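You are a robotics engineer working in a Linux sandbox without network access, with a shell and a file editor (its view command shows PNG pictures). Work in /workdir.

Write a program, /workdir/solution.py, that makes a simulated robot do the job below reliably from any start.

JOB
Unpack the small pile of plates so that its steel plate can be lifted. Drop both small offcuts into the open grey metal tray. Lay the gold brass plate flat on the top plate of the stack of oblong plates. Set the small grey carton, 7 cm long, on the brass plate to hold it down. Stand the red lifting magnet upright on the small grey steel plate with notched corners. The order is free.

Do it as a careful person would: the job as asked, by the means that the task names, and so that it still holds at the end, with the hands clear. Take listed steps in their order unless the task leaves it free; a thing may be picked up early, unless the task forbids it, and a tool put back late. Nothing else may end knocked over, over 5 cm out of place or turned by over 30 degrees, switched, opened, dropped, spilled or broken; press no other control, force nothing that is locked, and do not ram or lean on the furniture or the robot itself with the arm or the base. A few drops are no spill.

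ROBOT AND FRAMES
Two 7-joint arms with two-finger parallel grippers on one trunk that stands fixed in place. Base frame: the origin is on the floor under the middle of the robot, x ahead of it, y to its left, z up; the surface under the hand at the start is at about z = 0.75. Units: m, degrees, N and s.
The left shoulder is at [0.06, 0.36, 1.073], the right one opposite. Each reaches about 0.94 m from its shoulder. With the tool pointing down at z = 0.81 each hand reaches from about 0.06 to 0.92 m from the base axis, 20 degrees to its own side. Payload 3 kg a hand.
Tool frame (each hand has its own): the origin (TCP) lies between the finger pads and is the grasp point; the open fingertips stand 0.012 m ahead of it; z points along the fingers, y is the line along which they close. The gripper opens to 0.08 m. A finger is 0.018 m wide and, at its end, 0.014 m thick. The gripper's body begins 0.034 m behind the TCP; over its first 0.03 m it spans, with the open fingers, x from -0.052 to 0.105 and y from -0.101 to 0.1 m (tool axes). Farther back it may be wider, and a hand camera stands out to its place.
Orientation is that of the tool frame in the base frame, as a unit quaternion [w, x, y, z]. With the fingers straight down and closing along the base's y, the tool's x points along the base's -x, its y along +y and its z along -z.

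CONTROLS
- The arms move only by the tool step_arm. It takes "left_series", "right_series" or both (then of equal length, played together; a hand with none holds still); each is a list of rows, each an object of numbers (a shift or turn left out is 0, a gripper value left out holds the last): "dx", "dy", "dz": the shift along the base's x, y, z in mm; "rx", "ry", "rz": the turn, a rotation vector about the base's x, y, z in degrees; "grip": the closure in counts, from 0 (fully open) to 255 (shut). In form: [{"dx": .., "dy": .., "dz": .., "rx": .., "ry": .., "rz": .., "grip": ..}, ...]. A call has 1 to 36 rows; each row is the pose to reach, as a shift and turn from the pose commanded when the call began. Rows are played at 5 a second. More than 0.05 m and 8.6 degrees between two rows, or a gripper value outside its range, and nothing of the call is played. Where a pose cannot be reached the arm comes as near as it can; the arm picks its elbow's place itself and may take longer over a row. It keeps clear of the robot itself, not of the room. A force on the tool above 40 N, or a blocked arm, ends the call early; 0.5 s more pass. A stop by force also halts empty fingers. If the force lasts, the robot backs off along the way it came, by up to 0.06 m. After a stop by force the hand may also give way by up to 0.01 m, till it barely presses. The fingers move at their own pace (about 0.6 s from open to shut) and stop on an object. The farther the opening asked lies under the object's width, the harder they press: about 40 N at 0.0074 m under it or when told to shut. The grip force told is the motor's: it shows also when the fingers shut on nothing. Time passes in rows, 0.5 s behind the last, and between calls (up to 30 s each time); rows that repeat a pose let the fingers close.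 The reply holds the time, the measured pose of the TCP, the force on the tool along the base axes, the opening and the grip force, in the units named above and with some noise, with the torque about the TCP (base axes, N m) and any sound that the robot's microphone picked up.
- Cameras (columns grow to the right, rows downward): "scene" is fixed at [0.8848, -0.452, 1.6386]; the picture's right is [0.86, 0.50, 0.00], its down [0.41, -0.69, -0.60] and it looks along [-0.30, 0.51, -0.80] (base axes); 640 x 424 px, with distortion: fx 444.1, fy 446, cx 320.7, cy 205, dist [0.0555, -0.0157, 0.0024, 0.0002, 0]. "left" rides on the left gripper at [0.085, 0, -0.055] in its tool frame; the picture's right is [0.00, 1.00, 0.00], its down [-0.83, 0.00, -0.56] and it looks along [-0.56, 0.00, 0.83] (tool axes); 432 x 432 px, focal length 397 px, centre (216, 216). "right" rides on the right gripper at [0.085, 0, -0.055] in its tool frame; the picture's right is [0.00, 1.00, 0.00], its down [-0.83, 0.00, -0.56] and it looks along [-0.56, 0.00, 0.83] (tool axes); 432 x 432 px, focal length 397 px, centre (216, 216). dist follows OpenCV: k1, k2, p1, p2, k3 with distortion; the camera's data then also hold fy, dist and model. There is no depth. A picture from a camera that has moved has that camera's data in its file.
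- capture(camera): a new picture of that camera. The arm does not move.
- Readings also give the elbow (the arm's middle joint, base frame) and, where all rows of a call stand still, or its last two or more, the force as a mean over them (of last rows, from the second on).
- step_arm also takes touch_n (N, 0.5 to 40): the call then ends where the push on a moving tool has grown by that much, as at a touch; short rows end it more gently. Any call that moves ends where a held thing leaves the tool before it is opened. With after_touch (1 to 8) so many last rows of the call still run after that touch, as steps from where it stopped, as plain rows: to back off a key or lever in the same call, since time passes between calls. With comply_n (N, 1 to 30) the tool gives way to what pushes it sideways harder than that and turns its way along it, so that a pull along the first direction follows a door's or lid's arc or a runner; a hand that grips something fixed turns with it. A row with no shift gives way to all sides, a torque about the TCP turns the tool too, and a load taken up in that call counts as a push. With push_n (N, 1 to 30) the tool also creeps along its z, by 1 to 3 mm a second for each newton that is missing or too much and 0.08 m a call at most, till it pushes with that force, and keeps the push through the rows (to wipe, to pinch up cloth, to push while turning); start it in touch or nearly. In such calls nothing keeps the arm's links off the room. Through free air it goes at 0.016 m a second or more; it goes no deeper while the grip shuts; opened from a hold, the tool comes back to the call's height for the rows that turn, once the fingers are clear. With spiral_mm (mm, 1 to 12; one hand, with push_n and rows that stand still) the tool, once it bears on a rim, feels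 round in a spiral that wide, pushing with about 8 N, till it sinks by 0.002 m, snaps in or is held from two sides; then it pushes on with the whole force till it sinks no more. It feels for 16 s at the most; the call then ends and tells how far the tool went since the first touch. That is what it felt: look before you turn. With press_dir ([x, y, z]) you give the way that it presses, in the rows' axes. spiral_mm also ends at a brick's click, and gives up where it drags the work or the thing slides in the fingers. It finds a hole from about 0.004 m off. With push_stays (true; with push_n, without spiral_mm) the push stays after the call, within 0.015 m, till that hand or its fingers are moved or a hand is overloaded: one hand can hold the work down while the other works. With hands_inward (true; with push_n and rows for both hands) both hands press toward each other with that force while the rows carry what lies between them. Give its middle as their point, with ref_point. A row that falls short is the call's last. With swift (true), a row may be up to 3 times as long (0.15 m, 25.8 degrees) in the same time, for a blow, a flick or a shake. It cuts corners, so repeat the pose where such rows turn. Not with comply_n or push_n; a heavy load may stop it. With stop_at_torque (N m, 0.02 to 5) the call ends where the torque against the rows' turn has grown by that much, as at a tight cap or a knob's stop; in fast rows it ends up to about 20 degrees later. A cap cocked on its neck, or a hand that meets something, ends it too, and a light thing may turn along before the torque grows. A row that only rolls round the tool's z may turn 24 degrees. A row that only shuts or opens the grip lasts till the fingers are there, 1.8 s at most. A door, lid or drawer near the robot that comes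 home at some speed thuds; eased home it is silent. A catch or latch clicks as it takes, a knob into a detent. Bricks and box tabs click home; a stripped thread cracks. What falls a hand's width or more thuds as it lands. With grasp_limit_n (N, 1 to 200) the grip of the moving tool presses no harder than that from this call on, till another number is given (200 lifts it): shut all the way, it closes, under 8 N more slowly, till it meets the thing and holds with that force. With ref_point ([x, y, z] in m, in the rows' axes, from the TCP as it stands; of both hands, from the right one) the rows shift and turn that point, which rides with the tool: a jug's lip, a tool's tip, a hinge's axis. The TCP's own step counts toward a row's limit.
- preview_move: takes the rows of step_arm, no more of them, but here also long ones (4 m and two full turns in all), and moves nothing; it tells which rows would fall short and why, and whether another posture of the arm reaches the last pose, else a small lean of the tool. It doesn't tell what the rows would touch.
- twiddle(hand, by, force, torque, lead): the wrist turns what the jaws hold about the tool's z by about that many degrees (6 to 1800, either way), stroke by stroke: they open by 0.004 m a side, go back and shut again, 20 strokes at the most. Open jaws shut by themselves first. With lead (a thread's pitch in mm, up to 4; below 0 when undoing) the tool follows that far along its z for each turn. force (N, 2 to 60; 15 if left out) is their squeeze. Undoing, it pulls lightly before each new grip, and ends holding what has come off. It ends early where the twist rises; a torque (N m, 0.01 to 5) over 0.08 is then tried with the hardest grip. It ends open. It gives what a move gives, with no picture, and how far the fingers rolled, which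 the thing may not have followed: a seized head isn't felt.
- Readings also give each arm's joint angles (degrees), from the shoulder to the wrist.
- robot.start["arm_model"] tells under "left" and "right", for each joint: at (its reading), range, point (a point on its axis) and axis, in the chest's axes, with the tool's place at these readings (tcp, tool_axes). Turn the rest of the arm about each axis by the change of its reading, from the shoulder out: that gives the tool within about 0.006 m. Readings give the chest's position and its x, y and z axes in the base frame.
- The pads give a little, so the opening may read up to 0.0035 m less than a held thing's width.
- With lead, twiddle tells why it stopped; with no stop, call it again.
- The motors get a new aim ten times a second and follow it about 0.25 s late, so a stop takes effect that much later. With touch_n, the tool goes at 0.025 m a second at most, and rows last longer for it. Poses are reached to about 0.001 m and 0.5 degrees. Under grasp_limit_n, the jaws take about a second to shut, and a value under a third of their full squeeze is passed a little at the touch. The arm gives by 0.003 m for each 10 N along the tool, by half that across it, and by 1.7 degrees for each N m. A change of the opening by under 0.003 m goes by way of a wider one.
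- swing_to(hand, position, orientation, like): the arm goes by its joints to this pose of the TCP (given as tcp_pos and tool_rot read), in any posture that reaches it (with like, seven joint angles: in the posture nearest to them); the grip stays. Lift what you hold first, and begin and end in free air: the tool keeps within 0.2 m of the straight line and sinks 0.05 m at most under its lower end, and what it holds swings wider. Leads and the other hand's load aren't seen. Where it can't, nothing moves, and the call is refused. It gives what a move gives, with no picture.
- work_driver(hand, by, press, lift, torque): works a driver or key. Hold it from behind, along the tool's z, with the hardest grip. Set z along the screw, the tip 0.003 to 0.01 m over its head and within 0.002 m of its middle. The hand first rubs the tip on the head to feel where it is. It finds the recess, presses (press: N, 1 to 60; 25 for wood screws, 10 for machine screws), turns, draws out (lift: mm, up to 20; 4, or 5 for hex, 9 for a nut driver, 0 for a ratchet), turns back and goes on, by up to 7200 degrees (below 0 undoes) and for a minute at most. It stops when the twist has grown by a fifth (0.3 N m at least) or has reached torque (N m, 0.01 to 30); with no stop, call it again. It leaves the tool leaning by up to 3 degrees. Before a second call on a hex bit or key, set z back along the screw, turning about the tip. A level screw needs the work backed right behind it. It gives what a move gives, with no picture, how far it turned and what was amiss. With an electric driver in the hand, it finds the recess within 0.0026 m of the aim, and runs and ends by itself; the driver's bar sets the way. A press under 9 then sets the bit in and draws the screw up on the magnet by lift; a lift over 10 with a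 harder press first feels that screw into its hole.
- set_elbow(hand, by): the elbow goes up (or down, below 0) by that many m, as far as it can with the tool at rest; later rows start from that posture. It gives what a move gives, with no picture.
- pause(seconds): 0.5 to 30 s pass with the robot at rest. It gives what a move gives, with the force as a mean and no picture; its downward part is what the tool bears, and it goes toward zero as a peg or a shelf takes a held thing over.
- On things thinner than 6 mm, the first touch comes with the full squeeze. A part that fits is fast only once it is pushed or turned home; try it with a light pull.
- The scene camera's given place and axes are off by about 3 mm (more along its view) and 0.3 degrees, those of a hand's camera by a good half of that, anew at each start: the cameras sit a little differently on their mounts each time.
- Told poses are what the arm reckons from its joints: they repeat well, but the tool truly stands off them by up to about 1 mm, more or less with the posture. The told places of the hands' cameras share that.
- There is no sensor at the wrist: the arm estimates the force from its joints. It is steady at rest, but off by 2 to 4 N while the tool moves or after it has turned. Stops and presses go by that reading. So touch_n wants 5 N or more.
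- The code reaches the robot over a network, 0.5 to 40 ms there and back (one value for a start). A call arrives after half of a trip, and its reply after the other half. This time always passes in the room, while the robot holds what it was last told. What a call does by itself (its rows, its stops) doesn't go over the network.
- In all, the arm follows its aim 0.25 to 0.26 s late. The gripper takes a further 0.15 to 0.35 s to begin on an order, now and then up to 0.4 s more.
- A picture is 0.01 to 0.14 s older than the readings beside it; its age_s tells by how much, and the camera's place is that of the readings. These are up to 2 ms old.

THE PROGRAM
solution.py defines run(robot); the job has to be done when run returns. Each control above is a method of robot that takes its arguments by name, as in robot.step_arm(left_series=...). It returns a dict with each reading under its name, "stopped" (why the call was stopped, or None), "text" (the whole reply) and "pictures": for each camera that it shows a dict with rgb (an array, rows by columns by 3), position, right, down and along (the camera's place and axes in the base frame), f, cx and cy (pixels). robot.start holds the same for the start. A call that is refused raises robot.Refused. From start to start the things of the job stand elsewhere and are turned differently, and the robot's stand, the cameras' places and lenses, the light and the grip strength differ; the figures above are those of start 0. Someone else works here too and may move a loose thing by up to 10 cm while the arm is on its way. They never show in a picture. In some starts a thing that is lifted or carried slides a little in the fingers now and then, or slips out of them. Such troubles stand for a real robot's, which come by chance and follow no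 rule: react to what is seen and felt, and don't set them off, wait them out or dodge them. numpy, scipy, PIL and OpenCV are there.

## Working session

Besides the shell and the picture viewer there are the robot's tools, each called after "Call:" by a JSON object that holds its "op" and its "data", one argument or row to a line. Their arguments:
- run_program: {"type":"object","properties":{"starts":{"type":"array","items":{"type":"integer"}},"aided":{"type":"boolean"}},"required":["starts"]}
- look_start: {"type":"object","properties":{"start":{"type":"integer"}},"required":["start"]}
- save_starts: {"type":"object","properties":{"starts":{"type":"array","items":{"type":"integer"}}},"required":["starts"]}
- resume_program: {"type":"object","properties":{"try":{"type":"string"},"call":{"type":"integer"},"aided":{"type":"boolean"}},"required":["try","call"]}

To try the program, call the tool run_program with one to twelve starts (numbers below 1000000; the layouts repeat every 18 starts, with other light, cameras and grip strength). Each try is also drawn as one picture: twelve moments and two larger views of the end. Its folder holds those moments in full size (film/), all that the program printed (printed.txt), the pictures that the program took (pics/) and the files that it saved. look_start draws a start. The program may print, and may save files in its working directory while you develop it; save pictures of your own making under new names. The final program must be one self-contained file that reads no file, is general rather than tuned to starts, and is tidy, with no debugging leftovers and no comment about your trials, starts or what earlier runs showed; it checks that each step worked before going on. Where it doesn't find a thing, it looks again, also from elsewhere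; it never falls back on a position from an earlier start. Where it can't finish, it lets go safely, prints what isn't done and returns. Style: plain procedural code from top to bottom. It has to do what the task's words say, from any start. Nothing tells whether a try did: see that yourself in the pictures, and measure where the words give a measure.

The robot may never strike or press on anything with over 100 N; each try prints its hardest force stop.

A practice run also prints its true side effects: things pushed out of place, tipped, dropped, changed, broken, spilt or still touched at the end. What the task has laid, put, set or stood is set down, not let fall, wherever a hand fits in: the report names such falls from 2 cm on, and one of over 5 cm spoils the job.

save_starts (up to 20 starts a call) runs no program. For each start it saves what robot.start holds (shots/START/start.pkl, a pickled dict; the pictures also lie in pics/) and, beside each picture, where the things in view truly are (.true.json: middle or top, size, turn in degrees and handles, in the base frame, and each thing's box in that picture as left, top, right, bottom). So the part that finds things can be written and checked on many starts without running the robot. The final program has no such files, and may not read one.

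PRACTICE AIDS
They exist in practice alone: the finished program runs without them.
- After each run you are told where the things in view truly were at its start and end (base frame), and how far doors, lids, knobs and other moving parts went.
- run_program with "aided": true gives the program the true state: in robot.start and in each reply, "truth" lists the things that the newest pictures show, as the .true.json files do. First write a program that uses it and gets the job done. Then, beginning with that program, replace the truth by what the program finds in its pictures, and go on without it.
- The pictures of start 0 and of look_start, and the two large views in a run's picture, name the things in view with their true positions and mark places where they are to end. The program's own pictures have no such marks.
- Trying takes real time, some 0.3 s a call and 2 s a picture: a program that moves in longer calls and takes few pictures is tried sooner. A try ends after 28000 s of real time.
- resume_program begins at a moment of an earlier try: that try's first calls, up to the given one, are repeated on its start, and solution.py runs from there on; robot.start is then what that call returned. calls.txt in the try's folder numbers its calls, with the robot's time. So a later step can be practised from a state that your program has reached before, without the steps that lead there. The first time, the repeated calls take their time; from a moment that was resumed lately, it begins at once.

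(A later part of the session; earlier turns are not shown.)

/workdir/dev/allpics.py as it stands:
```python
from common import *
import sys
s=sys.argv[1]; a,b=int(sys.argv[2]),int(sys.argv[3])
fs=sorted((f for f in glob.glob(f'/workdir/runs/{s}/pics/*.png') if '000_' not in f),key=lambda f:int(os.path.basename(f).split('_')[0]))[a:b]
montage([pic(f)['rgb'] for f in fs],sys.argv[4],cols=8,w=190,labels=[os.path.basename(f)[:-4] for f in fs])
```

Call:
{"op": "run_program", "data": {
  "starts": [200,201,202,203,204,205,206,207,215]
}}

```text
start 200: the program ran to its end; ended at 294 s after 184 calls; force stops 0; side effects: none; picture: runs/022_start200/film.png
truly, at the start (base frame, m): aluminium offcut middle [0.711, 0.129, 0.778], turned -53.0 degrees; scrap tray middle [0.44, -0.096, 0.77], turned -156.0 degrees; aluminium offcut middle [0.814, 0.273, 0.778], turned 46.0 degrees; brass cover plate middle [0.73, -0.2, 0.932], turned 0.0 degrees; oblong aluminium plate middle [0.716, 0.327, 0.775], turned -90.0 degrees; lifting magnet middle [0.467, -0.511, 0.818], turned -25.0 degrees; steel cover plate middle [0.73, -0.2, 0.886], turned -90.0 degrees; square carton middle [0.73, -0.2, 0.862], turned -90.0 degrees; oblong aluminium plate middle [0.716, 0.327, 0.772], turned -90.0 degrees; oblong aluminium plate middle [0.716, 0.326, 0.769], turned -90.0 degrees; oblong aluminium plate middle [0.716, 0.327, 0.766], turned -90.0 degrees; oblong aluminium plate middle [0.716, 0.326, 0.763], turned -90.0 degrees; oblong aluminium plate middle [0.716, 0.327, 0.76], turned -90.0 degrees; oblong aluminium plate middle [0.717, 0.328, 0.757], turned -90.0 degrees; oblong aluminium plate middle [0.716, 0.327, 0.754], turned -90.0 degrees; lifting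 magnet switch middle [0.462, -0.523, 0.809], turned to 0.0 degrees (shut 0.0, open 90.0)
truly, at the end (base frame, m): aluminium offcut middle [0.412, -0.108, 0.755], turned -53.0 degrees; scrap tray middle [0.44, -0.096, 0.77], turned -156.0 degrees; aluminium offcut middle [0.462, -0.084, 0.755], turned 132.0 degrees; brass cover plate middle [0.714, 0.322, 0.777], turned -1.0 degrees; oblong aluminium plate middle [0.716, 0.327, 0.775], turned -90.0 degrees; small carton middle [0.714, 0.321, 0.8], turned -90.0 degrees; lifting magnet middle [0.73, -0.193, 0.954], turned -1.0 degrees; steel cover plate middle [0.73, -0.2, 0.886], turned -90.0 degrees; oblong aluminium plate middle [0.716, 0.327, 0.772], turned -90.0 degrees; oblong aluminium plate middle [0.716, 0.326, 0.769], turned -90.0 degrees; oblong aluminium plate middle [0.716, 0.326, 0.763], turned -90.0 degrees; oblong aluminium plate middle [0.716, 0.327, 0.76], turned -90.0 degrees; oblong aluminium plate middle [0.717, 0.327, 0.757], turned -90.0 degrees; oblong aluminium plate middle [0.716, 0.327, 0.754], turned -90.0 degrees; oblong aluminium plate middle [0.716, 0.326, 0.751], turned -90.0 degrees
truly, parts that move: lifting magnet switch turns from 0 (shut) to 90 (open) degrees: 0 at the start, 0 to 0 on the way, 0 at the end; suction lifter lever turns from 0 (shut) to 55 (open) degrees: -0 at the start, -0 to -0 on the way, -0 at the end
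Trying again: the load slipped out of the fingers
Done: offcuts into the tray
Done: brass plate onto the stack
Done: carton onto the brass plate
Done: magnet onto the steel plate
Done: hands clear

start 201: the program ran to its end; ended at 303 s after 182 calls; force stops 0; side effects: none; picture: runs/022_start201/film.png
truly, at the start (base frame, m): aluminium offcut middle [0.673, 0.224, 0.778], turned 52.0 degrees; scrap tray middle [0.393, -0.06, 0.77], turned 173.0 degrees; aluminium offcut middle [0.786, 0.266, 0.778], turned 33.0 degrees; brass cover plate middle [0.73, -0.2, 0.932], turned 0.0 degrees; oblong aluminium plate middle [0.715, 0.327, 0.775], turned -90.0 degrees; lifting magnet middle [0.351, -0.201, 0.818], turned 47.0 degrees; steel cover plate middle [0.73, -0.2, 0.886], turned -90.0 degrees; square carton middle [0.73, -0.2, 0.862], turned -90.0 degrees; oblong aluminium plate middle [0.716, 0.327, 0.772], turned -90.0 degrees; oblong aluminium plate middle [0.716, 0.326, 0.769], turned -90.0 degrees; oblong aluminium plate middle [0.716, 0.328, 0.766], turned -90.0 degrees; lifting magnet switch middle [0.361, -0.21, 0.809], turned to 0.0 degrees (shut 0.0, open 90.0); oblong aluminium plate middle [0.716, 0.326, 0.763], turned -90.0 degrees; oblong aluminium plate middle [0.716, 0.327, 0.76], turned -90.0 degrees; oblong aluminium plate middle [0.717, 0.328, 0.757], turned -90.0 degrees
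truly, at the end (base frame, m): aluminium offcut middle [0.362, -0.056, 0.755], turned 21.0 degrees; scrap tray middle [0.393, -0.06, 0.77], turned 173.0 degrees; aluminium offcut middle [0.415, -0.065, 0.755], turned -91.0 degrees; brass cover plate middle [0.714, 0.293, 0.777], turned 0.0 degrees; oblong aluminium plate middle [0.716, 0.327, 0.775], turned -90.0 degrees; small carton middle [0.713, 0.293, 0.8], turned -90.0 degrees; lifting magnet middle [0.731, -0.194, 0.954], turned 1.0 degrees; steel cover plate middle [0.73, -0.2, 0.886], turned -90.0 degrees; oblong aluminium plate middle [0.716, 0.327, 0.772], turned -90.0 degrees; oblong aluminium plate middle [0.716, 0.326, 0.769], turned -90.0 degrees; oblong aluminium plate middle [0.716, 0.328, 0.766], turned -90.0 degrees; oblong aluminium plate middle [0.716, 0.326, 0.763], turned -90.0 degrees; oblong aluminium plate middle [0.716, 0.327, 0.76], turned -90.0 degrees; oblong aluminium plate middle [0.717, 0.328, 0.757], turned -90.0 degrees; oblong aluminium plate middle [0.716, 0.327, 0.754], turned -90.0 degrees; oblong aluminium plate middle [0.716, 0.326, 0.751], turned -90.0 degrees
truly, parts that move: lifting magnet switch turns from 0 (shut) to 90 (open) degrees: 0 at the start, 0 to 0 on the way, 0 at the end; suction lifter lever turns from 0 (shut) to 55 (open) degrees: -0 at the start, -0 to -0 on the way, -0 at the end
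Trying again: the load slipped out of the fingers
Trying again: the load slipped out of the fingers
Done: offcuts into the tray
Done: brass plate onto the stack
Done: carton onto the brass plate
Done: magnet onto the steel plate
Done: hands clear

start 202: the program ran to its end; ended at 306 s after 198 calls; force stops 0; side effects: none; picture: runs/022_start202/film.png
truly, at the start (base frame, m): aluminium offcut middle [0.747, 0.133, 0.778], turned -178.0 degrees; scrap tray middle [0.54, -0.043, 0.77], turned -169.0 degrees; aluminium offcut middle [0.575, 0.316, 0.778], turned -128.0 degrees; brass cover plate middle [0.73, -0.15, 0.932], turned 0.0 degrees; oblong aluminium plate middle [0.716, 0.377, 0.775], turned -90.0 degrees; lifting magnet middle [0.472, -0.336, 0.818], turned 60.0 degrees; steel cover plate middle [0.73, -0.15, 0.886], turned -90.0 degrees; lifting magnet switch middle [0.483, -0.343, 0.809], turned to 0.0 degrees (shut 0.0, open 90.0); square carton middle [0.73, -0.15, 0.862], turned -90.0 degrees; tall tool case middle [0.73, -0.15, 0.795], turned -90.0 degrees
truly, at the end (base frame, m): aluminium offcut middle [0.511, -0.05, 0.755], turned 138.0 degrees; scrap tray middle [0.54, -0.043, 0.77], turned -169.0 degrees; aluminium offcut middle [0.569, -0.038, 0.755], turned -113.0 degrees; brass cover plate middle [0.715, 0.368, 0.777], turned -1.0 degrees; oblong aluminium plate middle [0.716, 0.377, 0.775], turned -90.0 degrees; small carton middle [0.713, 0.365, 0.8], turned -91.0 degrees; lifting magnet middle [0.728, -0.142, 0.954], turned 0.0 degrees; steel cover plate middle [0.73, -0.15, 0.886], turned -90.0 degrees; oblong aluminium plate middle [0.716, 0.377, 0.772], turned -90.0 degrees; oblong aluminium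 plate middle [0.716, 0.376, 0.769], turned -90.0 degrees; oblong aluminium plate middle [0.716, 0.377, 0.766], turned -90.0 degrees; oblong aluminium plate middle [0.716, 0.376, 0.763], turned -90.0 degrees; oblong aluminium plate middle [0.716, 0.377, 0.76], turned -90.0 degrees; oblong aluminium plate middle [0.717, 0.377, 0.757], turned -90.0 degrees; oblong aluminium plate middle [0.716, 0.376, 0.751], turned -90.0 degrees
truly, parts that move: lifting magnet switch turns from 0 (shut) to 90 (open) degrees: 0 at the start, 0 to 0 on the way, 0 at the end; suction lifter lever turns from 0 (shut) to 55 (open) degrees: -0 at the start, -0 to -0 on the way, -0 at the end
Trying again: the load slipped out of the fingers
Trying again: the load slipped out of the fingers
Trying again: the load slipped out of the fingers
Done: offcuts into the tray
Done: brass plate onto the stack
Done: carton onto the brass plate
Done: magnet onto the steel plate
Done: hands clear

start 203: the program ran to its end; ended at 278 s after 173 calls; force stops 0; side effects: none; picture: runs/022_start203/film.png
truly, at the start (base frame, m): aluminium offcut middle [0.67, 0.224, 0.778], turned -176.0 degrees; scrap tray middle [0.455, -0.077, 0.77], turned 171.0 degrees; aluminium offcut middle [0.574, 0.337, 0.778], turned -113.0 degrees; brass cover plate middle [0.73, -0.1, 0.932], turned 0.0 degrees; oblong aluminium plate middle [0.716, 0.427, 0.775], turned -90.0 degrees; lifting magnet middle [0.498, -0.393, 0.818], turned -168.0 degrees; steel cover plate middle [0.73, -0.1, 0.886], turned -90.0 degrees; lifting magnet switch middle [0.495, -0.38, 0.809], turned to 0.0 degrees (shut 0.0, open 90.0); square carton middle [0.73, -0.1, 0.862], turned -90.0 degrees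; oblong aluminium plate middle [0.716, 0.427, 0.772], turned -90.0 degrees; oblong aluminium plate middle [0.716, 0.426, 0.769], turned -90.0 degrees; oblong aluminium plate middle [0.716, 0.427, 0.766], turned -90.0 degrees; oblong aluminium plate middle [0.716, 0.426, 0.763], turned -90.0 degrees
truly, at the end (base frame, m): aluminium offcut middle [0.482, -0.08, 0.755], turned 133.0 degrees; scrap tray middle [0.455, -0.077, 0.77], turned 171.0 degrees; aluminium offcut middle [0.427, -0.071, 0.755], turned -139.0 degrees; brass cover plate middle [0.718, 0.424, 0.777], turned 0.0 degrees; oblong aluminium plate middle [0.716, 0.427, 0.775], turned -90.0 degrees; small carton middle [0.716, 0.426, 0.8], turned -90.0 degrees; lifting magnet middle [0.729, -0.104, 0.954], turned 180.0 degrees; steel cover plate middle [0.73, -0.1, 0.886], turned -90.0 degrees; oblong aluminium plate middle [0.716, 0.427, 0.772], turned -90.0 degrees; oblong aluminium plate middle [0.716, 0.426, 0.769], turned -90.0 degrees; oblong aluminium plate middle [0.716, 0.427, 0.766], turned -90.0 degrees; oblong aluminium plate middle [0.716, 0.426, 0.763], turned -90.0 degrees; oblong aluminium plate middle [0.716, 0.427, 0.76], turned -90.0 degrees; oblong aluminium plate middle [0.717, 0.427, 0.757], turned -90.0 degrees; oblong aluminium plate middle [0.716, 0.427, 0.754], turned -90.0 degrees; oblong aluminium plate middle [0.716, 0.426, 0.751], turned -90.0 degrees
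truly, parts that move: lifting magnet switch turns from 0 (shut) to 90 (open) degrees: 0 at the start, 0 to 0 on the way, 0 at the end; suction lifter lever turns from 0 (shut) to 55 (open) degrees: -0 at the start, -0 to -0 on the way, -0 at the end
Trying again: the fingers did not get the offcut
Done: offcuts into the tray
Done: brass plate onto the stack
Done: carton onto the brass plate
Done: magnet onto the steel plate
Done: hands clear

start 204: the program ran to its end; ended at 252 s after 156 calls; force stops 0; side effects: none; picture: runs/022_start204/film.png
truly, at the start (base frame, m): aluminium offcut middle [0.801, 0.236, 0.778], turned 104.0 degrees; scrap tray middle [0.538, -0.127, 0.77], turned 83.0 degrees; aluminium offcut middle [0.85, 0.196, 0.778], turned -80.0 degrees; brass cover plate middle [0.78, -0.2, 0.932], turned 0.0 degrees; oblong aluminium plate middle [0.766, 0.327, 0.775], turned -90.0 degrees; small carton middle [0.78, -0.2, 0.909], turned -90.0 degrees; lifting magnet middle [0.456, -0.272, 0.818], turned -175.0 degrees; steel cover plate middle [0.78, -0.2, 0.886], turned -90.0 degrees; lifting magnet switch middle [0.455, -0.259, 0.809], turned to 0.0 degrees (shut 0.0, open 90.0); tall tool case middle [0.78, -0.2, 0.795], turned -90.0 degrees
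truly, at the end (base frame, m): aluminium offcut middle [0.533, -0.154, 0.755], turned -17.0 degrees; scrap tray middle [0.538, -0.127, 0.77], turned 83.0 degrees; aluminium offcut middle [0.54, -0.097, 0.755], turned -149.0 degrees; brass cover plate middle [0.767, 0.323, 0.777], turned -1.0 degrees; oblong aluminium plate middle [0.766, 0.327, 0.775], turned -90.0 degrees; small carton middle [0.766, 0.323, 0.8], turned -89.0 degrees; lifting magnet middle [0.779, -0.206, 0.954], turned 179.0 degrees; steel cover plate middle [0.78, -0.2, 0.886], turned -90.0 degrees; oblong aluminium plate middle [0.766, 0.327, 0.772], turned -90.0 degrees; oblong aluminium plate middle [0.766, 0.326, 0.769], turned -90.0 degrees; oblong aluminium plate middle [0.766, 0.327, 0.766], turned -90.0 degrees
truly, parts that move: lifting magnet switch turns from 0 (shut) to 90 (open) degrees: 0 at the start, 0 to 0 on the way, 0 at the end; suction lifter lever turns from 0 (shut) to 55 (open) degrees: -0 at the start, -0 to -0 on the way, -0 at the end
Done: offcuts into the tray
Done: brass plate onto the stack
Done: carton onto the brass plate
Done: magnet onto the steel plate
Done: hands clear

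start 205: the program ran to its end; ended at 250 s after 156 calls; force stops 0; side effects: none; picture: runs/022_start205/film.png
truly, at the start (base frame, m): aluminium offcut middle [0.792, 0.261, 0.778], turned 16.0 degrees; scrap tray middle [0.378, 0.215, 0.77], turned 159.0 degrees; aluminium offcut middle [0.689, 0.28, 0.778], turned 72.0 degrees; brass cover plate middle [0.73, -0.1, 0.932], turned 0.0 degrees; oblong aluminium plate middle [0.716, 0.427, 0.775], turned -90.0 degrees; lifting magnet middle [0.398, -0.181, 0.818], turned 145.0 degrees; steel cover plate middle [0.73, -0.1, 0.886], turned -90.0 degrees; tall tool case middle [0.73, -0.1, 0.795], turned -90.0 degrees; lifting magnet switch middle [0.406, -0.17, 0.809], turned to 0.0 degrees (shut 0.0, open 90.0)
truly, at the end (base frame, m): aluminium offcut middle [0.348, 0.225, 0.755], turned -24.0 degrees; scrap tray middle [0.378, 0.215, 0.77], turned 159.0 degrees; aluminium offcut middle [0.404, 0.205, 0.755], turned 66.0 degrees; brass cover plate middle [0.71, 0.387, 0.777], turned 0.0 degrees; oblong aluminium plate middle [0.716, 0.427, 0.775], turned -90.0 degrees; small carton middle [0.708, 0.381, 0.8], turned -90.0 degrees; lifting magnet middle [0.731, -0.102, 0.954], turned -179.0 degrees; steel cover plate middle [0.73, -0.1, 0.886], turned -90.0 degrees; oblong aluminium plate middle [0.716, 0.427, 0.772], turned -90.0 degrees; oblong aluminium plate middle [0.717, 0.426, 0.769], turned -90.0 degrees; oblong aluminium plate middle [0.716, 0.427, 0.766], turned -90.0 degrees; oblong aluminium plate middle [0.716, 0.426, 0.763], turned -90.0 degrees; oblong aluminium plate middle [0.716, 0.427, 0.76], turned -90.0 degrees; oblong aluminium plate middle [0.717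, 0.427, 0.757], turned -90.0 degrees; oblong aluminium plate middle [0.716, 0.427, 0.754], turned -90.0 degrees; oblong aluminium plate middle [0.716, 0.426, 0.751], turned -90.0 degrees
truly, parts that move: lifting magnet switch turns from 0 (shut) to 90 (open) degrees: 0 at the start, 0 to 0 on the way, 0 at the end; suction lifter lever turns from 0 (shut) to 55 (open) degrees: -0 at the start, -0 to -0 on the way, -0 at the end
Trying again: the load slipped out of the fingers
Done: offcuts into the tray
Done: brass plate onto the stack
Done: carton onto the brass plate
Done: magnet onto the steel plate
Done: hands clear

start 206: the program ran to its end; ended at 262 s after 162 calls; force stops 0; side effects: none; picture: runs/022_start206/film.png
truly, at the start (base frame, m): aluminium offcut middle [0.618, 0.113, 0.778], turned 107.0 degrees; scrap tray middle [0.469, 0.001, 0.77], turned -85.0 degrees; aluminium offcut middle [0.809, 0.182, 0.778], turned -113.0 degrees; brass cover plate middle [0.78, -0.2, 0.932], turned 0.0 degrees; oblong aluminium plate middle [0.766, 0.327, 0.775], turned -90.0 degrees; small carton middle [0.78, -0.2, 0.909], turned -90.0 degrees; lifting magnet middle [0.611, -0.38, 0.818], turned -133.0 degrees; steel cover plate middle [0.78, -0.2, 0.886], turned -90.0 degrees; lifting magnet switch middle [0.601, -0.371, 0.809], turned to 0.0 degrees (shut 0.0, open 90.0); square carton middle [0.78, -0.2, 0.862], turned -90.0 degrees
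truly, at the end (base frame, m): aluminium offcut middle [0.471, -0.028, 0.755], turned 47.0 degrees; scrap tray middle [0.469, 0.001, 0.77], turned -85.0 degrees; aluminium offcut middle [0.468, 0.028, 0.755], turned -129.0 degrees; brass cover plate middle [0.762, 0.325, 0.777], turned 1.0 degrees; oblong aluminium plate middle [0.766, 0.327, 0.775], turned -90.0 degrees; small carton middle [0.76, 0.322, 0.8], turned -90.0 degrees; lifting magnet middle [0.781, -0.206, 0.954], turned -179.0 degrees; steel cover plate middle [0.78, -0.2, 0.886], turned -90.0 degrees; oblong aluminium plate middle [0.766, 0.327, 0.766], turned -90.0 degrees
truly, parts that move: lifting magnet switch turns from 0 (shut) to 90 (open) degrees: 0 at the start, 0 to 0 on the way, 0 at the end; suction lifter lever turns from 0 (shut) to 55 (open) degrees: -0 at the start, -0 to -0 on the way, -0 at the end
Done: offcuts into the tray
Done: brass plate onto the stack
Done: carton onto the brass plate
Done: magnet onto the steel plate
Done: hands clear

start 207: the program ran to its end; ended at 380 s after 252 calls; force stops 0; side effects: none; picture: runs/022_start207/film.png
truly, at the start (base frame, m): aluminium offcut middle [0.742, 0.167, 0.778], turned 46.0 degrees; scrap tray middle [0.483, -0.088, 0.77], turned -93.0 degrees; aluminium offcut middle [0.816, 0.401, 0.778], turned -64.0 degrees; brass cover plate middle [0.78, -0.15, 0.932], turned 0.0 degrees; oblong aluminium plate middle [0.766, 0.377, 0.775], turned -90.0 degrees; lifting magnet middle [0.549, -0.337, 0.818], turned -178.0 degrees; steel cover plate middle [0.78, -0.15, 0.886], turned -90.0 degrees; lifting magnet switch middle [0.549, -0.324, 0.809], turned to 0.0 degrees (shut 0.0, open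 90.0); square carton middle [0.78, -0.15, 0.862], turned -90.0 degrees; tall tool case middle [0.78, -0.15, 0.795], turned -90.0 degrees; oblong aluminium plate middle [0.766, 0.377, 0.772], turned -90.0 degrees; oblong aluminium plate middle [0.766, 0.376, 0.769], turned -90.0 degrees; oblong aluminium plate middle [0.766, 0.377, 0.766], turned -90.0 degrees
truly, at the end (base frame, m): aluminium offcut middle [0.477, -0.117, 0.755], turned 42.0 degrees; scrap tray middle [0.48, -0.092, 0.77], turned -93.0 degrees; aluminium offcut middle [0.483, -0.066, 0.757], turned 44.0 degrees; brass cover plate middle [0.765, 0.369, 0.777], turned 0.0 degrees; oblong aluminium plate middle [0.766, 0.377, 0.775], turned -90.0 degrees; small carton middle [0.763, 0.369, 0.8], turned -90.0 degrees; lifting magnet middle [0.78, -0.156, 0.954], turned 180.0 degrees; steel cover plate middle [0.78, -0.15, 0.886], turned -90.0 degrees; oblong aluminium plate middle [0.766, 0.377, 0.772], turned -90.0 degrees; oblong aluminium plate middle [0.767, 0.376, 0.769], turned -90.0 degrees; oblong aluminium plate middle [0.766, 0.377, 0.766], turned -90.0 degrees; oblong aluminium plate middle [0.766, 0.376, 0.763], turned -90.0 degrees; oblong aluminium plate middle [0.766, 0.377, 0.76], turned -90.0 degrees; oblong aluminium plate middle [0.767, 0.377, 0.757], turned -90.0 degrees; oblong aluminium plate middle [0.766, 0.377, 0.754], turned -90.0 degrees; oblong aluminium plate middle [0.766, 0.376, 0.751], turned -90.0 degrees
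truly, parts that move: lifting magnet switch turns from 0 (shut) to 90 (open) degrees: 0 at the start, 0 to 0 on the way, 0 at the end; suction lifter lever turns from 0 (shut) to 55 (open) degrees: -0 at the start, -0 to -0 on the way, -0 at the end
Trying again: the load slipped out of the fingers
Trying again: the load slipped out of the fingers
Trying again: the load slipped out of the fingers
Trying again: the load slipped out of the fingers
Trying again: the load slipped out of the fingers
Trying again: the load slipped out of the fingers
Done: offcuts into the tray
Done: brass plate onto the stack
Done: carton onto the brass plate
Done: magnet onto the steel plate
Done: hands clear

start 215: the program ran to its end; ended at 261 s after 165 calls; force stops 0; side effects: none; picture: runs/022_start215/film.png
truly, at the start (base frame, m): aluminium offcut middle [0.854, 0.246, 0.778], turned 33.0 degrees; scrap tray middle [0.468, 0.149, 0.77], turned 94.0 degrees; aluminium offcut middle [0.779, 0.379, 0.778], turned 162.0 degrees; brass cover plate middle [0.78, -0.2, 0.932], turned 0.0 degrees; oblong aluminium plate middle [0.766, 0.327, 0.775], turned -90.0 degrees; lifting magnet middle [0.499, -0.373, 0.818], turned -53.0 degrees; steel cover plate middle [0.78, -0.2, 0.886], turned -90.0 degrees; lifting magnet switch middle [0.488, -0.381, 0.809], turned to 0.0 degrees (shut 0.0, open 90.0); tall tool case middle [0.78, -0.2, 0.795], turned -90.0 degrees
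truly, at the end (base frame, m): aluminium offcut middle [0.464, 0.177, 0.755], turned -26.0 degrees; scrap tray middle [0.468, 0.149, 0.77], turned 94.0 degrees; aluminium offcut middle [0.468, 0.119, 0.755], turned 149.0 degrees; brass cover plate middle [0.767, 0.322, 0.777], turned 0.0 degrees; oblong aluminium plate middle [0.766, 0.327, 0.775], turned -90.0 degrees; small carton middle [0.764, 0.319, 0.8], turned -90.0 degrees; lifting magnet middle [0.781, -0.194, 0.954], turned 1.0 degrees; steel cover plate middle [0.78, -0.2, 0.886], turned -90.0 degrees; oblong aluminium plate middle [0.766, 0.327, 0.772], turned -90.0 degrees; oblong aluminium plate middle [0.766, 0.326, 0.769], turned -90.0 degrees; oblong aluminium plate middle [0.766, 0.327, 0.766], turned -90.0 degrees
truly, parts that move: lifting magnet switch turns from 0 (shut) to 90 (open) degrees: 0 at the start, 0 to 0 on the way, 0 at the end; suction lifter lever turns from 0 (shut) to 55 (open) degrees: -0 at the start, -0 to -0 on the way, -0 at the end
Done: offcuts into the tray
Done: brass plate onto the stack
Done: carton onto the brass plate
Done: magnet onto the steel plate
Done: hands clear
```

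```bash
cd /workdir/dev; sed -i 's/cols=8,w=190/cols=10,w=140/' allpics.py; python3 allpics.py 022_start207 7 57 /tmp/a.png
```

```text
(no output)
```

View /tmp/a.png

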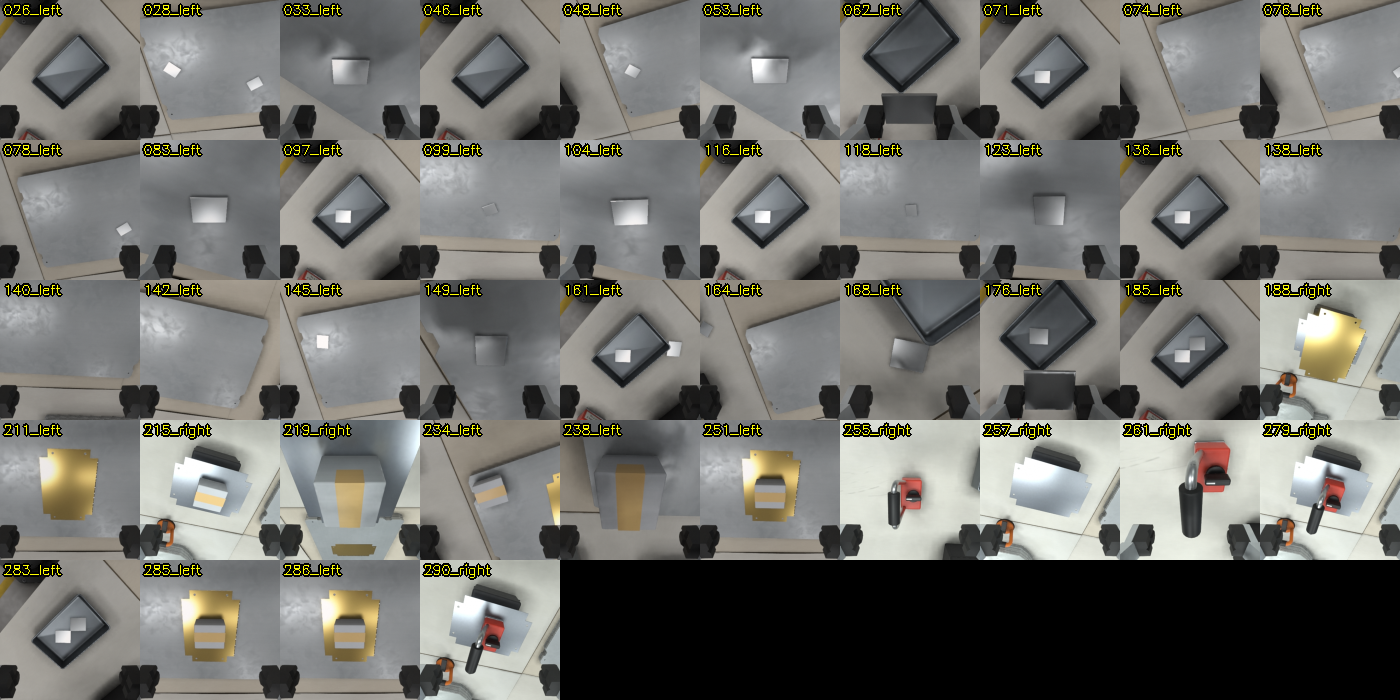

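Call:
{"op": "run_program", "data": {
  "starts": [208,209,210,211,212,213,214,216,217]
}}

```text
start 208: the program ran to its end; ended at 297 s after 180 calls; force stops 0; side effects: none; picture: runs/023_start208/film.png
truly, at the start (base frame, m): aluminium offcut middle [0.718, 0.168, 0.778], turned 0.0 degrees; scrap tray middle [0.59, -0.198, 0.77], turned 92.0 degrees; aluminium offcut middle [0.842, 0.314, 0.778], turned 7.0 degrees; brass cover plate middle [0.78, -0.2, 0.932], turned 0.0 degrees; oblong aluminium plate middle [0.766, 0.327, 0.775], turned -90.0 degrees; lifting magnet middle [0.439, -0.249, 0.818], turned 5.0 degrees; steel cover plate middle [0.78, -0.2, 0.886], turned -90.0 degrees; square carton middle [0.78, -0.2, 0.862], turned -90.0 degrees; lifting magnet switch middle [0.44, -0.262, 0.809], turned to 0.0 degrees (shut 0.0, open 90.0)
truly, at the end (base frame, m): aluminium offcut middle [0.583, -0.172, 0.755], turned 15.0 degrees; scrap tray middle [0.59, -0.198, 0.77], turned 92.0 degrees; aluminium offcut middle [0.586, -0.23, 0.755], turned 13.0 degrees; brass cover plate middle [0.771, 0.324, 0.777], turned 0.0 degrees; oblong aluminium plate middle [0.766, 0.327, 0.775], turned -90.0 degrees; small carton middle [0.774, 0.325, 0.8], turned -90.0 degrees; lifting magnet middle [0.778, -0.192, 0.954], turned 1.0 degrees; steel cover plate middle [0.78, -0.2, 0.886], turned -90.0 degrees; oblong aluminium plate middle [0.766, 0.327, 0.772], turned -90.0 degrees; oblong aluminium plate middle [0.767, 0.326, 0.769], turned -90.0 degrees
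truly, parts that move: lifting magnet switch turns from 0 (shut) to 90 (open) degrees: 0 at the start, 0 to 0 on the way, 0 at the end; suction lifter lever turns from 0 (shut) to 55 (open) degrees: -0 at the start, -0 to -0 on the way, -0 at the end
Trying again: the load slipped out of the fingers
Done: offcuts into the tray
Done: brass plate onto the stack
Done: carton onto the brass plate
Done: magnet onto the steel plate
Done: hands clear

start 209: the program ran to its end; ended at 276 s after 174 calls; force stops 0; side effects: none; picture: runs/023_start209/film.png
truly, at the start (base frame, m): aluminium offcut middle [0.675, 0.214, 0.778], turned 75.0 degrees; scrap tray middle [0.42, 0.014, 0.77], turned 58.0 degrees; aluminium offcut middle [0.618, 0.264, 0.778], turned 123.0 degrees; brass cover plate middle [0.73, -0.1, 0.932], turned 0.0 degrees; oblong aluminium plate middle [0.715, 0.427, 0.775], turned -90.0 degrees; lifting magnet middle [0.346, -0.161, 0.818], turned -14.0 degrees; steel cover plate middle [0.73, -0.1, 0.886], turned -90.0 degrees; lifting magnet switch middle [0.343, -0.174, 0.809], turned to 0.0 degrees (shut 0.0, open 90.0); square carton middle [0.73, -0.1, 0.862], turned -90.0 degrees; tall tool case middle [0.73, -0.1, 0.795], turned -90.0 degrees
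truly, at the end (base frame, m): aluminium offcut middle [0.436, 0.039, 0.755], turned 50.0 degrees; scrap tray middle [0.42, 0.014, 0.77], turned 58.0 degrees; aluminium offcut middle [0.407, -0.01, 0.755], turned 103.0 degrees; brass cover plate middle [0.713, 0.425, 0.777], turned 0.0 degrees; oblong aluminium plate middle [0.716, 0.427, 0.775], turned -90.0 degrees; small carton middle [0.712, 0.426, 0.8], turned -90.0 degrees; lifting magnet middle [0.729, -0.089, 0.954], turned 0.0 degrees; steel cover plate middle [0.73, -0.1, 0.886], turned -90.0 degrees; oblong aluminium plate middle [0.716, 0.427, 0.772], turned -90.0 degrees; oblong aluminium plate middle [0.716, 0.426, 0.769], turned -90.0 degrees; oblong aluminium plate middle [0.716, 0.428, 0.766], turned -90.0 degrees; oblong aluminium plate middle [0.716, 0.426, 0.763], turned -90.0 degrees; oblong aluminium plate middle [0.716, 0.427, 0.76], turned -90.0 degrees; oblong aluminium plate middle [0.717, 0.428, 0.757], turned -90.0 degrees; oblong aluminium plate middle [0.716, 0.427, 0.754], turned -90.0 degrees; oblong aluminium plate middle [0.716, 0.426, 0.751], turned -90.0 degrees
truly, parts that move: lifting magnet switch turns from 0 (shut) to 90 (open) degrees: 0 at the start, 0 to 0 on the way, 0 at the end; suction lifter lever turns from 0 (shut) to 55 (open) degrees: -0 at the start, -0 to -0 on the way, -0 at the end
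Trying again: the fingers did not get the offcut
Done: offcuts into the tray
Done: brass plate onto the stack
Done: carton onto the brass plate
Done: magnet onto the steel plate
Done: hands clear

start 210: the program ran to its end; ended at 287 s after 185 calls; force stops 0; side effects: none; picture: runs/023_start210/film.png
truly, at the start (base frame, m): aluminium offcut middle [0.674, 0.181, 0.778], turned -13.0 degrees; scrap tray middle [0.384, -0.061, 0.77], turned 158.0 degrees; aluminium offcut middle [0.744, 0.449, 0.778], turned -179.0 degrees; brass cover plate middle [0.73, -0.15, 0.932], turned 0.0 degrees; oblong aluminium plate middle [0.715, 0.377, 0.775], turned -90.0 degrees; lifting magnet middle [0.381, -0.403, 0.818], turned 28.0 degrees; steel cover plate middle [0.73, -0.15, 0.886], turned -90.0 degrees; square carton middle [0.73, -0.15, 0.862], turned -90.0 degrees; tall tool case middle [0.73, -0.15, 0.795], turned -90.0 degrees; lifting magnet switch middle [0.387, -0.414, 0.809], turned to 0.0 degrees (shut 0.0, open 90.0); oblong aluminium plate middle [0.716, 0.377, 0.772], turned -90.0 degrees
truly, at the end (base frame, m): aluminium offcut middle [0.407, -0.065, 0.755], turned -53.0 degrees; scrap tray middle [0.384, -0.061, 0.77], turned 158.0 degrees; aluminium offcut middle [0.421, -0.105, 0.755], turned -52.0 degrees; brass cover plate middle [0.714, 0.371, 0.777], turned 0.0 degrees; oblong aluminium plate middle [0.716, 0.377, 0.775], turned -90.0 degrees; small carton middle [0.713, 0.373, 0.8], turned -90.0 degrees; lifting magnet middle [0.73, -0.14, 0.954], turned -1.0 degrees; steel cover plate middle [0.73, -0.15, 0.886], turned -90.0 degrees; oblong aluminium plate middle [0.716, 0.377, 0.772], turned -90.0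 degrees; oblong aluminium plate middle [0.716, 0.376, 0.769], turned -90.0 degrees; oblong aluminium plate middle [0.716, 0.378, 0.766], turned -90.0 degrees; oblong aluminium plate middle [0.716, 0.377, 0.76], turned -90.0 degrees; oblong aluminium plate middle [0.717, 0.378, 0.757], turned -90.0 degrees; oblong aluminium plate middle [0.716, 0.376, 0.751], turned -90.0 degrees
truly, parts that move: lifting magnet switch turns from 0 (shut) to 90 (open) degrees: 0 at the start, 0 to 0 on the way, 0 at the end; suction lifter lever turns from 0 (shut) to 55 (open) degrees: -0 at the start, -0 to -0 on the way, -0 at the end
Trying again: the load slipped out of the fingers
Trying again: the load slipped out of the fingers
Done: offcuts into the tray
Done: brass plate onto the stack
Done: carton onto the brass plate
Done: magnet onto the steel plate
Done: hands clear

start 211: the program ran to its end; ended at 305 s after 200 calls; force stops 0; side effects: none; picture: runs/023_start211/film.png
truly, at the start (base frame, m): aluminium offcut middle [0.683, 0.323, 0.778], turned 122.0 degrees; scrap tray middle [0.418, 0.014, 0.77], turned -13.0 degrees; aluminium offcut middle [0.767, 0.422, 0.778], turned -120.0 degrees; brass cover plate middle [0.78, -0.15, 0.932], turned 0.0 degrees; oblong aluminium plate middle [0.765, 0.377, 0.775], turned -90.0 degrees; lifting magnet middle [0.427, -0.404, 0.818], turned -165.0 degrees; steel cover plate middle [0.78, -0.15, 0.886], turned -90.0 degrees; tall tool case middle [0.78, -0.15, 0.795], turned -90.0 degrees
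truly, at the end (base frame, m): aluminium offcut middle [0.445, 0.008, 0.755], turned 48.0 degrees; scrap tray middle [0.418, 0.014, 0.77], turned -14.0 degrees; aluminium offcut middle [0.394, 0.016, 0.755], turned 43.0 degrees; brass cover plate middle [0.764, 0.372, 0.777], turned -1.0 degrees; oblong aluminium plate middle [0.766, 0.377, 0.775], turned -90.0 degrees; small carton middle [0.766, 0.374, 0.8], turned -90.0 degrees; lifting magnet middle [0.783, -0.158, 0.954], turned -180.0 degrees; steel cover plate middle [0.78, -0.15, 0.886], turned -90.0 degrees; oblong aluminium plate middle [0.766, 0.377, 0.772], turned -90.0 degrees; oblong aluminium plate middle [0.766, 0.376, 0.769], turned -90.0 degrees; oblong aluminium plate middle [0.766, 0.378, 0.766], turned -90.0 degrees; oblong aluminium plate middle [0.767, 0.378, 0.757], turned -90.0 degrees
truly, parts that move: lifting magnet switch turns from 0 (shut) to 90 (open) degrees: 0 at the start, 0 to 0 on the way, 0 at the end; suction lifter lever turns from 0 (shut) to 55 (open) degrees: -0 at the start, -0 to -0 on the way, -0 at the end
Trying again: the load slipped out of the fingers
Trying again: the load slipped out of the fingers
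Done: offcuts into the tray
Done: brass plate onto the stack
Done: carton onto the brass plate
Done: magnet onto the steel plate
Done: hands clear

start 212: the program ran to its end; ended at 252 s after 158 calls; force stops 0; side effects: none; picture: runs/023_start212/film.png
truly, at the start (base frame, m): aluminium offcut middle [0.8, 0.297, 0.778], turned 152.0 degrees; scrap tray middle [0.422, -0.081, 0.77], turned 57.0 degrees; aluminium offcut middle [0.578, 0.262, 0.778], turned 23.0 degrees; brass cover plate middle [0.73, -0.15, 0.932], turned 0.0 degrees; oblong aluminium plate middle [0.716, 0.377, 0.775], turned -90.0 degrees; small carton middle [0.73, -0.15, 0.909], turned -90.0 degrees; lifting magnet middle [0.361, -0.231, 0.818], turned 180.0 degrees; steel cover plate middle [0.73, -0.15, 0.886], turned -90.0 degrees; square carton middle [0.73, -0.15, 0.862], turned -90.0 degrees; tall tool case middle [0.73, -0.15, 0.795], turned -90.0 degrees
truly, at the end (base frame, m): aluminium offcut middle [0.409, -0.103, 0.755], turned 82.0 degrees; scrap tray middle [0.422, -0.081, 0.77], turned 57.0 degrees; aluminium offcut middle [0.439, -0.056, 0.755], turned -47.0 degrees; brass cover plate middle [0.714, 0.373, 0.777], turned 0.0 degrees; oblong aluminium plate middle [0.716, 0.377, 0.775], turned -90.0 degrees; small carton middle [0.716, 0.377, 0.8], turned -89.0 degrees; lifting magnet middle [0.73, -0.16, 0.954], turned 179.0 degrees; steel cover plate middle [0.73, -0.15, 0.886], turned -90.0 degrees; oblong aluminium plate middle [0.716, 0.377, 0.772], turned -90.0 degrees; oblong aluminium plate middle [0.716, 0.376, 0.769], turned -90.0 degrees; oblong aluminium plate middle [0.716, 0.377, 0.766], turned -90.0 degrees; oblong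 aluminium plate middle [0.716, 0.376, 0.763], turned -90.0 degrees; oblong aluminium plate middle [0.716, 0.377, 0.76], turned -90.0 degrees; oblong aluminium plate middle [0.717, 0.377, 0.757], turned -90.0 degrees; oblong aluminium plate middle [0.716, 0.376, 0.751], turned -90.0 degrees
truly, parts that move: lifting magnet switch turns from 0 (shut) to 90 (open) degrees: 0 at the start, 0 to 0 on the way, 0 at the end; suction lifter lever turns from 0 (shut) to 55 (open) degrees: -0 at the start, -0 to -0 on the way, -0 at the end
Done: offcuts into the tray
Done: brass plate onto the stack
Done: carton onto the brass plate
Done: magnet onto the steel plate
Done: hands clear

start 213: the program ran to its end; ended at 280 s after 176 calls; force stops 0; side effects: none; picture: runs/023_start213/film.png
truly, at the start (base frame, m): aluminium offcut middle [0.728, 0.219, 0.778], turned -97.0 degrees; scrap tray middle [0.387, -0.175, 0.77], turned 69.0 degrees; aluminium offcut middle [0.601, 0.286, 0.778], turned -69.0 degrees; brass cover plate middle [0.73, -0.2, 0.932], turned 0.0 degrees; oblong aluminium plate middle [0.715, 0.327, 0.775], turned -90.0 degrees; lifting magnet middle [0.552, -0.263, 0.818], turned 134.0 degrees; steel cover plate middle [0.73, -0.2, 0.886], turned -90.0 degrees; lifting magnet switch middle [0.562, -0.254, 0.809], turned to 0.0 degrees (shut 0.0, open 90.0); oblong aluminium plate middle [0.716, 0.327, 0.772], turned -90.0 degrees; oblong aluminium plate middle [0.716, 0.326, 0.769], turned -90.0 degrees; oblong aluminium plate middle [0.716, 0.328, 0.766], turned -90.0 degrees; oblong aluminium plate middle [0.716, 0.326, 0.763], turned -90.0 degrees; oblong aluminium plate middle [0.716, 0.327, 0.76], turned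 -90.0 degrees; oblong aluminium plate middle [0.717, 0.328, 0.757], turned -90.0 degrees; oblong aluminium plate middle [0.716, 0.327, 0.754], turned -90.0 degrees; oblong aluminium plate middle [0.716, 0.326, 0.751], turned -90.0 degrees
truly, at the end (base frame, m): aluminium offcut middle [0.378, -0.201, 0.755], turned -149.0 degrees; scrap tray middle [0.387, -0.175, 0.77], turned 69.0 degrees; aluminium offcut middle [0.398, -0.15, 0.755], turned -146.0 degrees; brass cover plate middle [0.715, 0.322, 0.777], turned 1.0 degrees; oblong aluminium plate middle [0.716, 0.327, 0.775], turned -90.0 degrees; small carton middle [0.717, 0.323, 0.8], turned -90.0 degrees; lifting magnet middle [0.731, -0.209, 0.954], turned -180.0 degrees; steel cover plate middle [0.73, -0.2, 0.886], turned -90.0 degrees; oblong aluminium plate middle [0.716, 0.327, 0.772], turned -90.0 degrees; oblong aluminium plate middle [0.716, 0.326, 0.769], turned -90.0 degrees; oblong aluminium plate middle [0.716, 0.328, 0.766], turned -90.0 degrees; oblong aluminium plate middle [0.716, 0.327, 0.76], turned -90.0 degrees; oblong aluminium plate middle [0.717, 0.328, 0.757], turned -90.0 degrees
truly, parts that move: lifting magnet switch turns from 0 (shut) to 90 (open) degrees: 0 at the start, 0 to 0 on the way, 0 at the end; suction lifter lever turns from 0 (shut) to 55 (open) degrees: -0 at the start, -0 to -0 on the way, -0 at the end
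Trying again: the fingers did not get the offcut
Done: offcuts into the tray
Done: brass plate onto the stack
Done: carton onto the brass plate
Done: magnet onto the steel plate
Done: hands clear

start 214: the program ran to its end; ended at 260 s after 166 calls; force stops 0; side effects: none; picture: runs/023_start214/film.png
truly, at the start (base frame, m): aluminium offcut middle [0.646, 0.291, 0.778], turned -79.0 degrees; scrap tray middle [0.394, 0.077, 0.77], turned 175.0 degrees; aluminium offcut middle [0.678, 0.188, 0.778], turned 111.0 degrees; brass cover plate middle [0.73, -0.15, 0.932], turned 0.0 degrees; oblong aluminium plate middle [0.716, 0.377, 0.775], turned -90.0 degrees; small carton middle [0.73, -0.15, 0.909], turned -90.0 degrees; lifting magnet middle [0.357, -0.192, 0.818], turned 59.0 degrees; steel cover plate middle [0.73, -0.15, 0.886], turned -90.0 degrees; square carton middle [0.73, -0.15, 0.862], turned -90.0 degrees; tall tool case middle [0.73, -0.15, 0.795], turned -90.0 degrees; lifting magnet switch middle [0.368, -0.199, 0.809], turned to 0.0 degrees (shut 0.0, open 90.0)
truly, at the end (base frame, m): aluminium offcut middle [0.364, 0.078, 0.755], turned -133.0 degrees; scrap tray middle [0.394, 0.077, 0.77], turned 175.0 degrees; aluminium offcut middle [0.419, 0.074, 0.755], turned 51.0 degrees; brass cover plate middle [0.715, 0.376, 0.777], turned -1.0 degrees; oblong aluminium plate middle [0.716, 0.377, 0.775], turned -90.0 degrees; small carton middle [0.715, 0.376, 0.8], turned -91.0 degrees; lifting magnet middle [0.73, -0.143, 0.954], turned 1.0 degrees; steel cover plate middle [0.73, -0.15, 0.886], turned -90.0 degrees; oblong aluminium plate middle [0.716, 0.377, 0.772], turned -90.0 degrees; oblong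 aluminium plate middle [0.716, 0.376, 0.769], turned -90.0 degrees; oblong aluminium plate middle [0.716, 0.377, 0.766], turned -90.0 degrees; oblong aluminium plate middle [0.716, 0.376, 0.763], turned -90.0 degrees; oblong aluminium plate middle [0.716, 0.377, 0.76], turned -90.0 degrees; oblong aluminium plate middle [0.717, 0.377, 0.757], turned -90.0 degrees; oblong aluminium plate middle [0.716, 0.377, 0.754], turned -90.0 degrees; oblong aluminium plate middle [0.716, 0.376, 0.751], turned -90.0 degrees
truly, parts that move: lifting magnet switch turns from 0 (shut) to 90 (open) degrees: 0 at the start, 0 to 0 on the way, 0 at the end; suction lifter lever turns from 0 (shut) to 55 (open) degrees: -0 at the start, -0 to -0 on the way, -0 at the end
Trying again: the carton is no longer as it was seen
Done: offcuts into the tray
Done: brass plate onto the stack
Done: carton onto the brass plate
Done: magnet onto the steel plate
Done: hands clear

start 216: the program ran to its end; ended at 251 s after 156 calls; force stops 0; side effects: none; picture: runs/023_start216/film.png
truly, at the start (base frame, m): aluminium offcut middle [0.576, 0.327, 0.778], turned -98.0 degrees; scrap tray middle [0.412, 0.018, 0.77], turned 105.0 degrees; aluminium offcut middle [0.711, 0.221, 0.778], turned 150.0 degrees; brass cover plate middle [0.73, -0.15, 0.932], turned 0.0 degrees; oblong aluminium plate middle [0.716, 0.377, 0.775], turned -90.0 degrees; lifting magnet middle [0.559, -0.157, 0.818], turned 9.0 degrees; steel cover plate middle [0.73, -0.15, 0.886], turned -90.0 degrees; lifting magnet switch middle [0.561, -0.17, 0.809], turned to 0.0 degrees (shut 0.0, open 90.0); tall tool case middle [0.73, -0.15, 0.795], turned -90.0 degrees
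truly, at the end (base frame, m): aluminium offcut middle [0.405, 0.044, 0.755], turned -132.0 degrees; scrap tray middle [0.412, 0.018, 0.77], turned 105.0 degrees; aluminium offcut middle [0.418, -0.01, 0.755], turned 135.0 degrees; brass cover plate middle [0.716, 0.368, 0.777], turned 0.0 degrees; oblong aluminium plate middle [0.716, 0.377, 0.775], turned -90.0 degrees; small carton middle [0.715, 0.369, 0.8], turned -90.0 degrees; lifting magnet middle [0.73, -0.143, 0.954], turned 0.0 degrees; steel cover plate middle [0.73, -0.15, 0.886], turned -90.0 degrees; oblong aluminium plate middle [0.716, 0.377, 0.772], turned -90.0 degrees; oblong aluminium plate middle [0.716, 0.376, 0.769], turned -90.0 degrees; oblong aluminium plate middle [0.716, 0.377, 0.766], turned -90.0 degrees; oblong aluminium plate middle [0.716, 0.376, 0.763], turned -90.0 degrees; oblong aluminium plate middle [0.716, 0.377, 0.76], turned -90.0 degrees; oblong aluminium plate middle [0.717, 0.377, 0.757], turned -90.0 degrees; oblong aluminium plate middle [0.716, 0.377, 0.754], turned -90.0 degrees; oblong aluminium plate middle [0.716, 0.376, 0.751], turned -90.0 degrees
truly, parts that move: lifting magnet switch turns from 0 (shut) to 90 (open) degrees: 0 at the start, 0 to 0 on the way, 0 at the end; suction lifter lever turns from 0 (shut) to 55 (open) degrees: -0 at the start, -0 to -0 on the way, -0 at the end
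Done: offcuts into the tray
Done: brass plate onto the stack
Done: carton onto the brass plate
Done: magnet onto the steel plate
Done: hands clear

start 217: the program ran to its end; ended at 282 s after 182 calls; force stops 0; side effects: none; picture: runs/023_start217/film.png
truly, at the start (base frame, m): aluminium offcut middle [0.576, 0.196, 0.778], turned -127.0 degrees; scrap tray middle [0.37, 0.164, 0.77], turned 171.0 degrees; aluminium offcut middle [0.781, 0.418, 0.778], turned 74.0 degrees; brass cover plate middle [0.73, -0.1, 0.932], turned 0.0 degrees; oblong aluminium plate middle [0.716, 0.427, 0.775], turned -90.0 degrees; lifting magnet middle [0.555, -0.323, 0.818], turned 119.0 degrees; steel cover plate middle [0.73, -0.1, 0.886], turned -90.0 degrees; lifting magnet switch middle [0.566, -0.317, 0.809], turned to 0.0 degrees (shut 0.0, open 90.0); tall tool case middle [0.73, -0.1, 0.795], turned -90.0 degrees
truly, at the end (base frame, m): aluminium offcut middle [0.341, 0.166, 0.755], turned -124.0 degrees; scrap tray middle [0.37, 0.164, 0.77], turned 171.0 degrees; aluminium offcut middle [0.396, 0.158, 0.755], turned 59.0 degrees; brass cover plate middle [0.713, 0.421, 0.777], turned -1.0 degrees; oblong aluminium plate middle [0.716, 0.427, 0.775], turned -90.0 degrees; small carton middle [0.713, 0.419, 0.8], turned -90.0 degrees; lifting magnet middle [0.729, -0.105, 0.954], turned -180.0 degrees; steel cover plate middle [0.73, -0.1, 0.886], turned -90.0 degrees; oblong aluminium plate middle [0.716, 0.427, 0.772], turned -90.0 degrees; oblong aluminium plate middle [0.716, 0.426, 0.769], turned -90.0 degrees; oblong aluminium plate middle [0.716, 0.427, 0.766], turned -90.0 degrees; oblong aluminium plate middle [0.716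, 0.426, 0.763], turned -90.0 degrees; oblong aluminium plate middle [0.716, 0.427, 0.76], turned -90.0 degrees; oblong aluminium plate middle [0.717, 0.427, 0.757], turned -90.0 degrees; oblong aluminium plate middle [0.716, 0.427, 0.754], turned -90.0 degrees; oblong aluminium plate middle [0.716, 0.426, 0.751], turned -90.0 degrees
truly, parts that move: lifting magnet switch turns from 0 (shut) to 90 (open) degrees: 0 at the start, 0 to 0 on the way, 0 at the end; suction lifter lever turns from 0 (shut) to 55 (open) degrees: -0 at the start, -0 to -0 on the way, -0 at the end
Trying again: the load slipped out of the fingers
Done: offcuts into the tray
Done: brass plate onto the stack
Done: carton onto the brass plate
Done: magnet onto the steel plate
Done: hands clear
```

```bash
cd /workdir; cmp solution.py runs/023_start217/solution.py && cmp solution.py runs/022_start200/solution.py && echo same; cat runs/02[23]_*/printed.txt | sort | uniq -c; echo tries with slips: $(grep -l slipped runs/02[23]_*/printed.txt | wc -l); grep -n "print(\|^import\|^from" solution.py
```

```text
same
     18 Done: brass plate onto the stack
     18 Done: carton onto the brass plate
     18 Done: hands clear
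     18 Done: magnet onto the steel plate
     18 Done: offcuts into the tray
      1 Trying again: the carton is no longer as it was seen
      3 Trying again: the fingers did not get the offcut
     19 Trying again: the load slipped out of the fingers
tries with slips: 9
8:from itertools import product
10:import cv2
11:import numpy as np
12:from scipy.spatial.transform import Rotation
680:            print('Trying again:', trouble)
706:        print('Not done: %s (%s)' % (name, trouble) if trouble else 'Done: %s' % name)
```

View /workdir/runs/023_start210/film/11_287s.png

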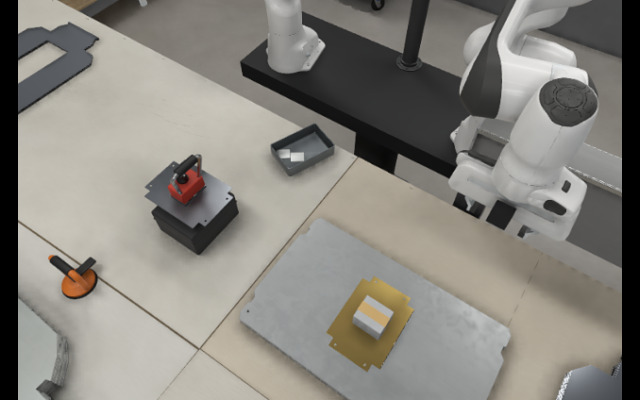

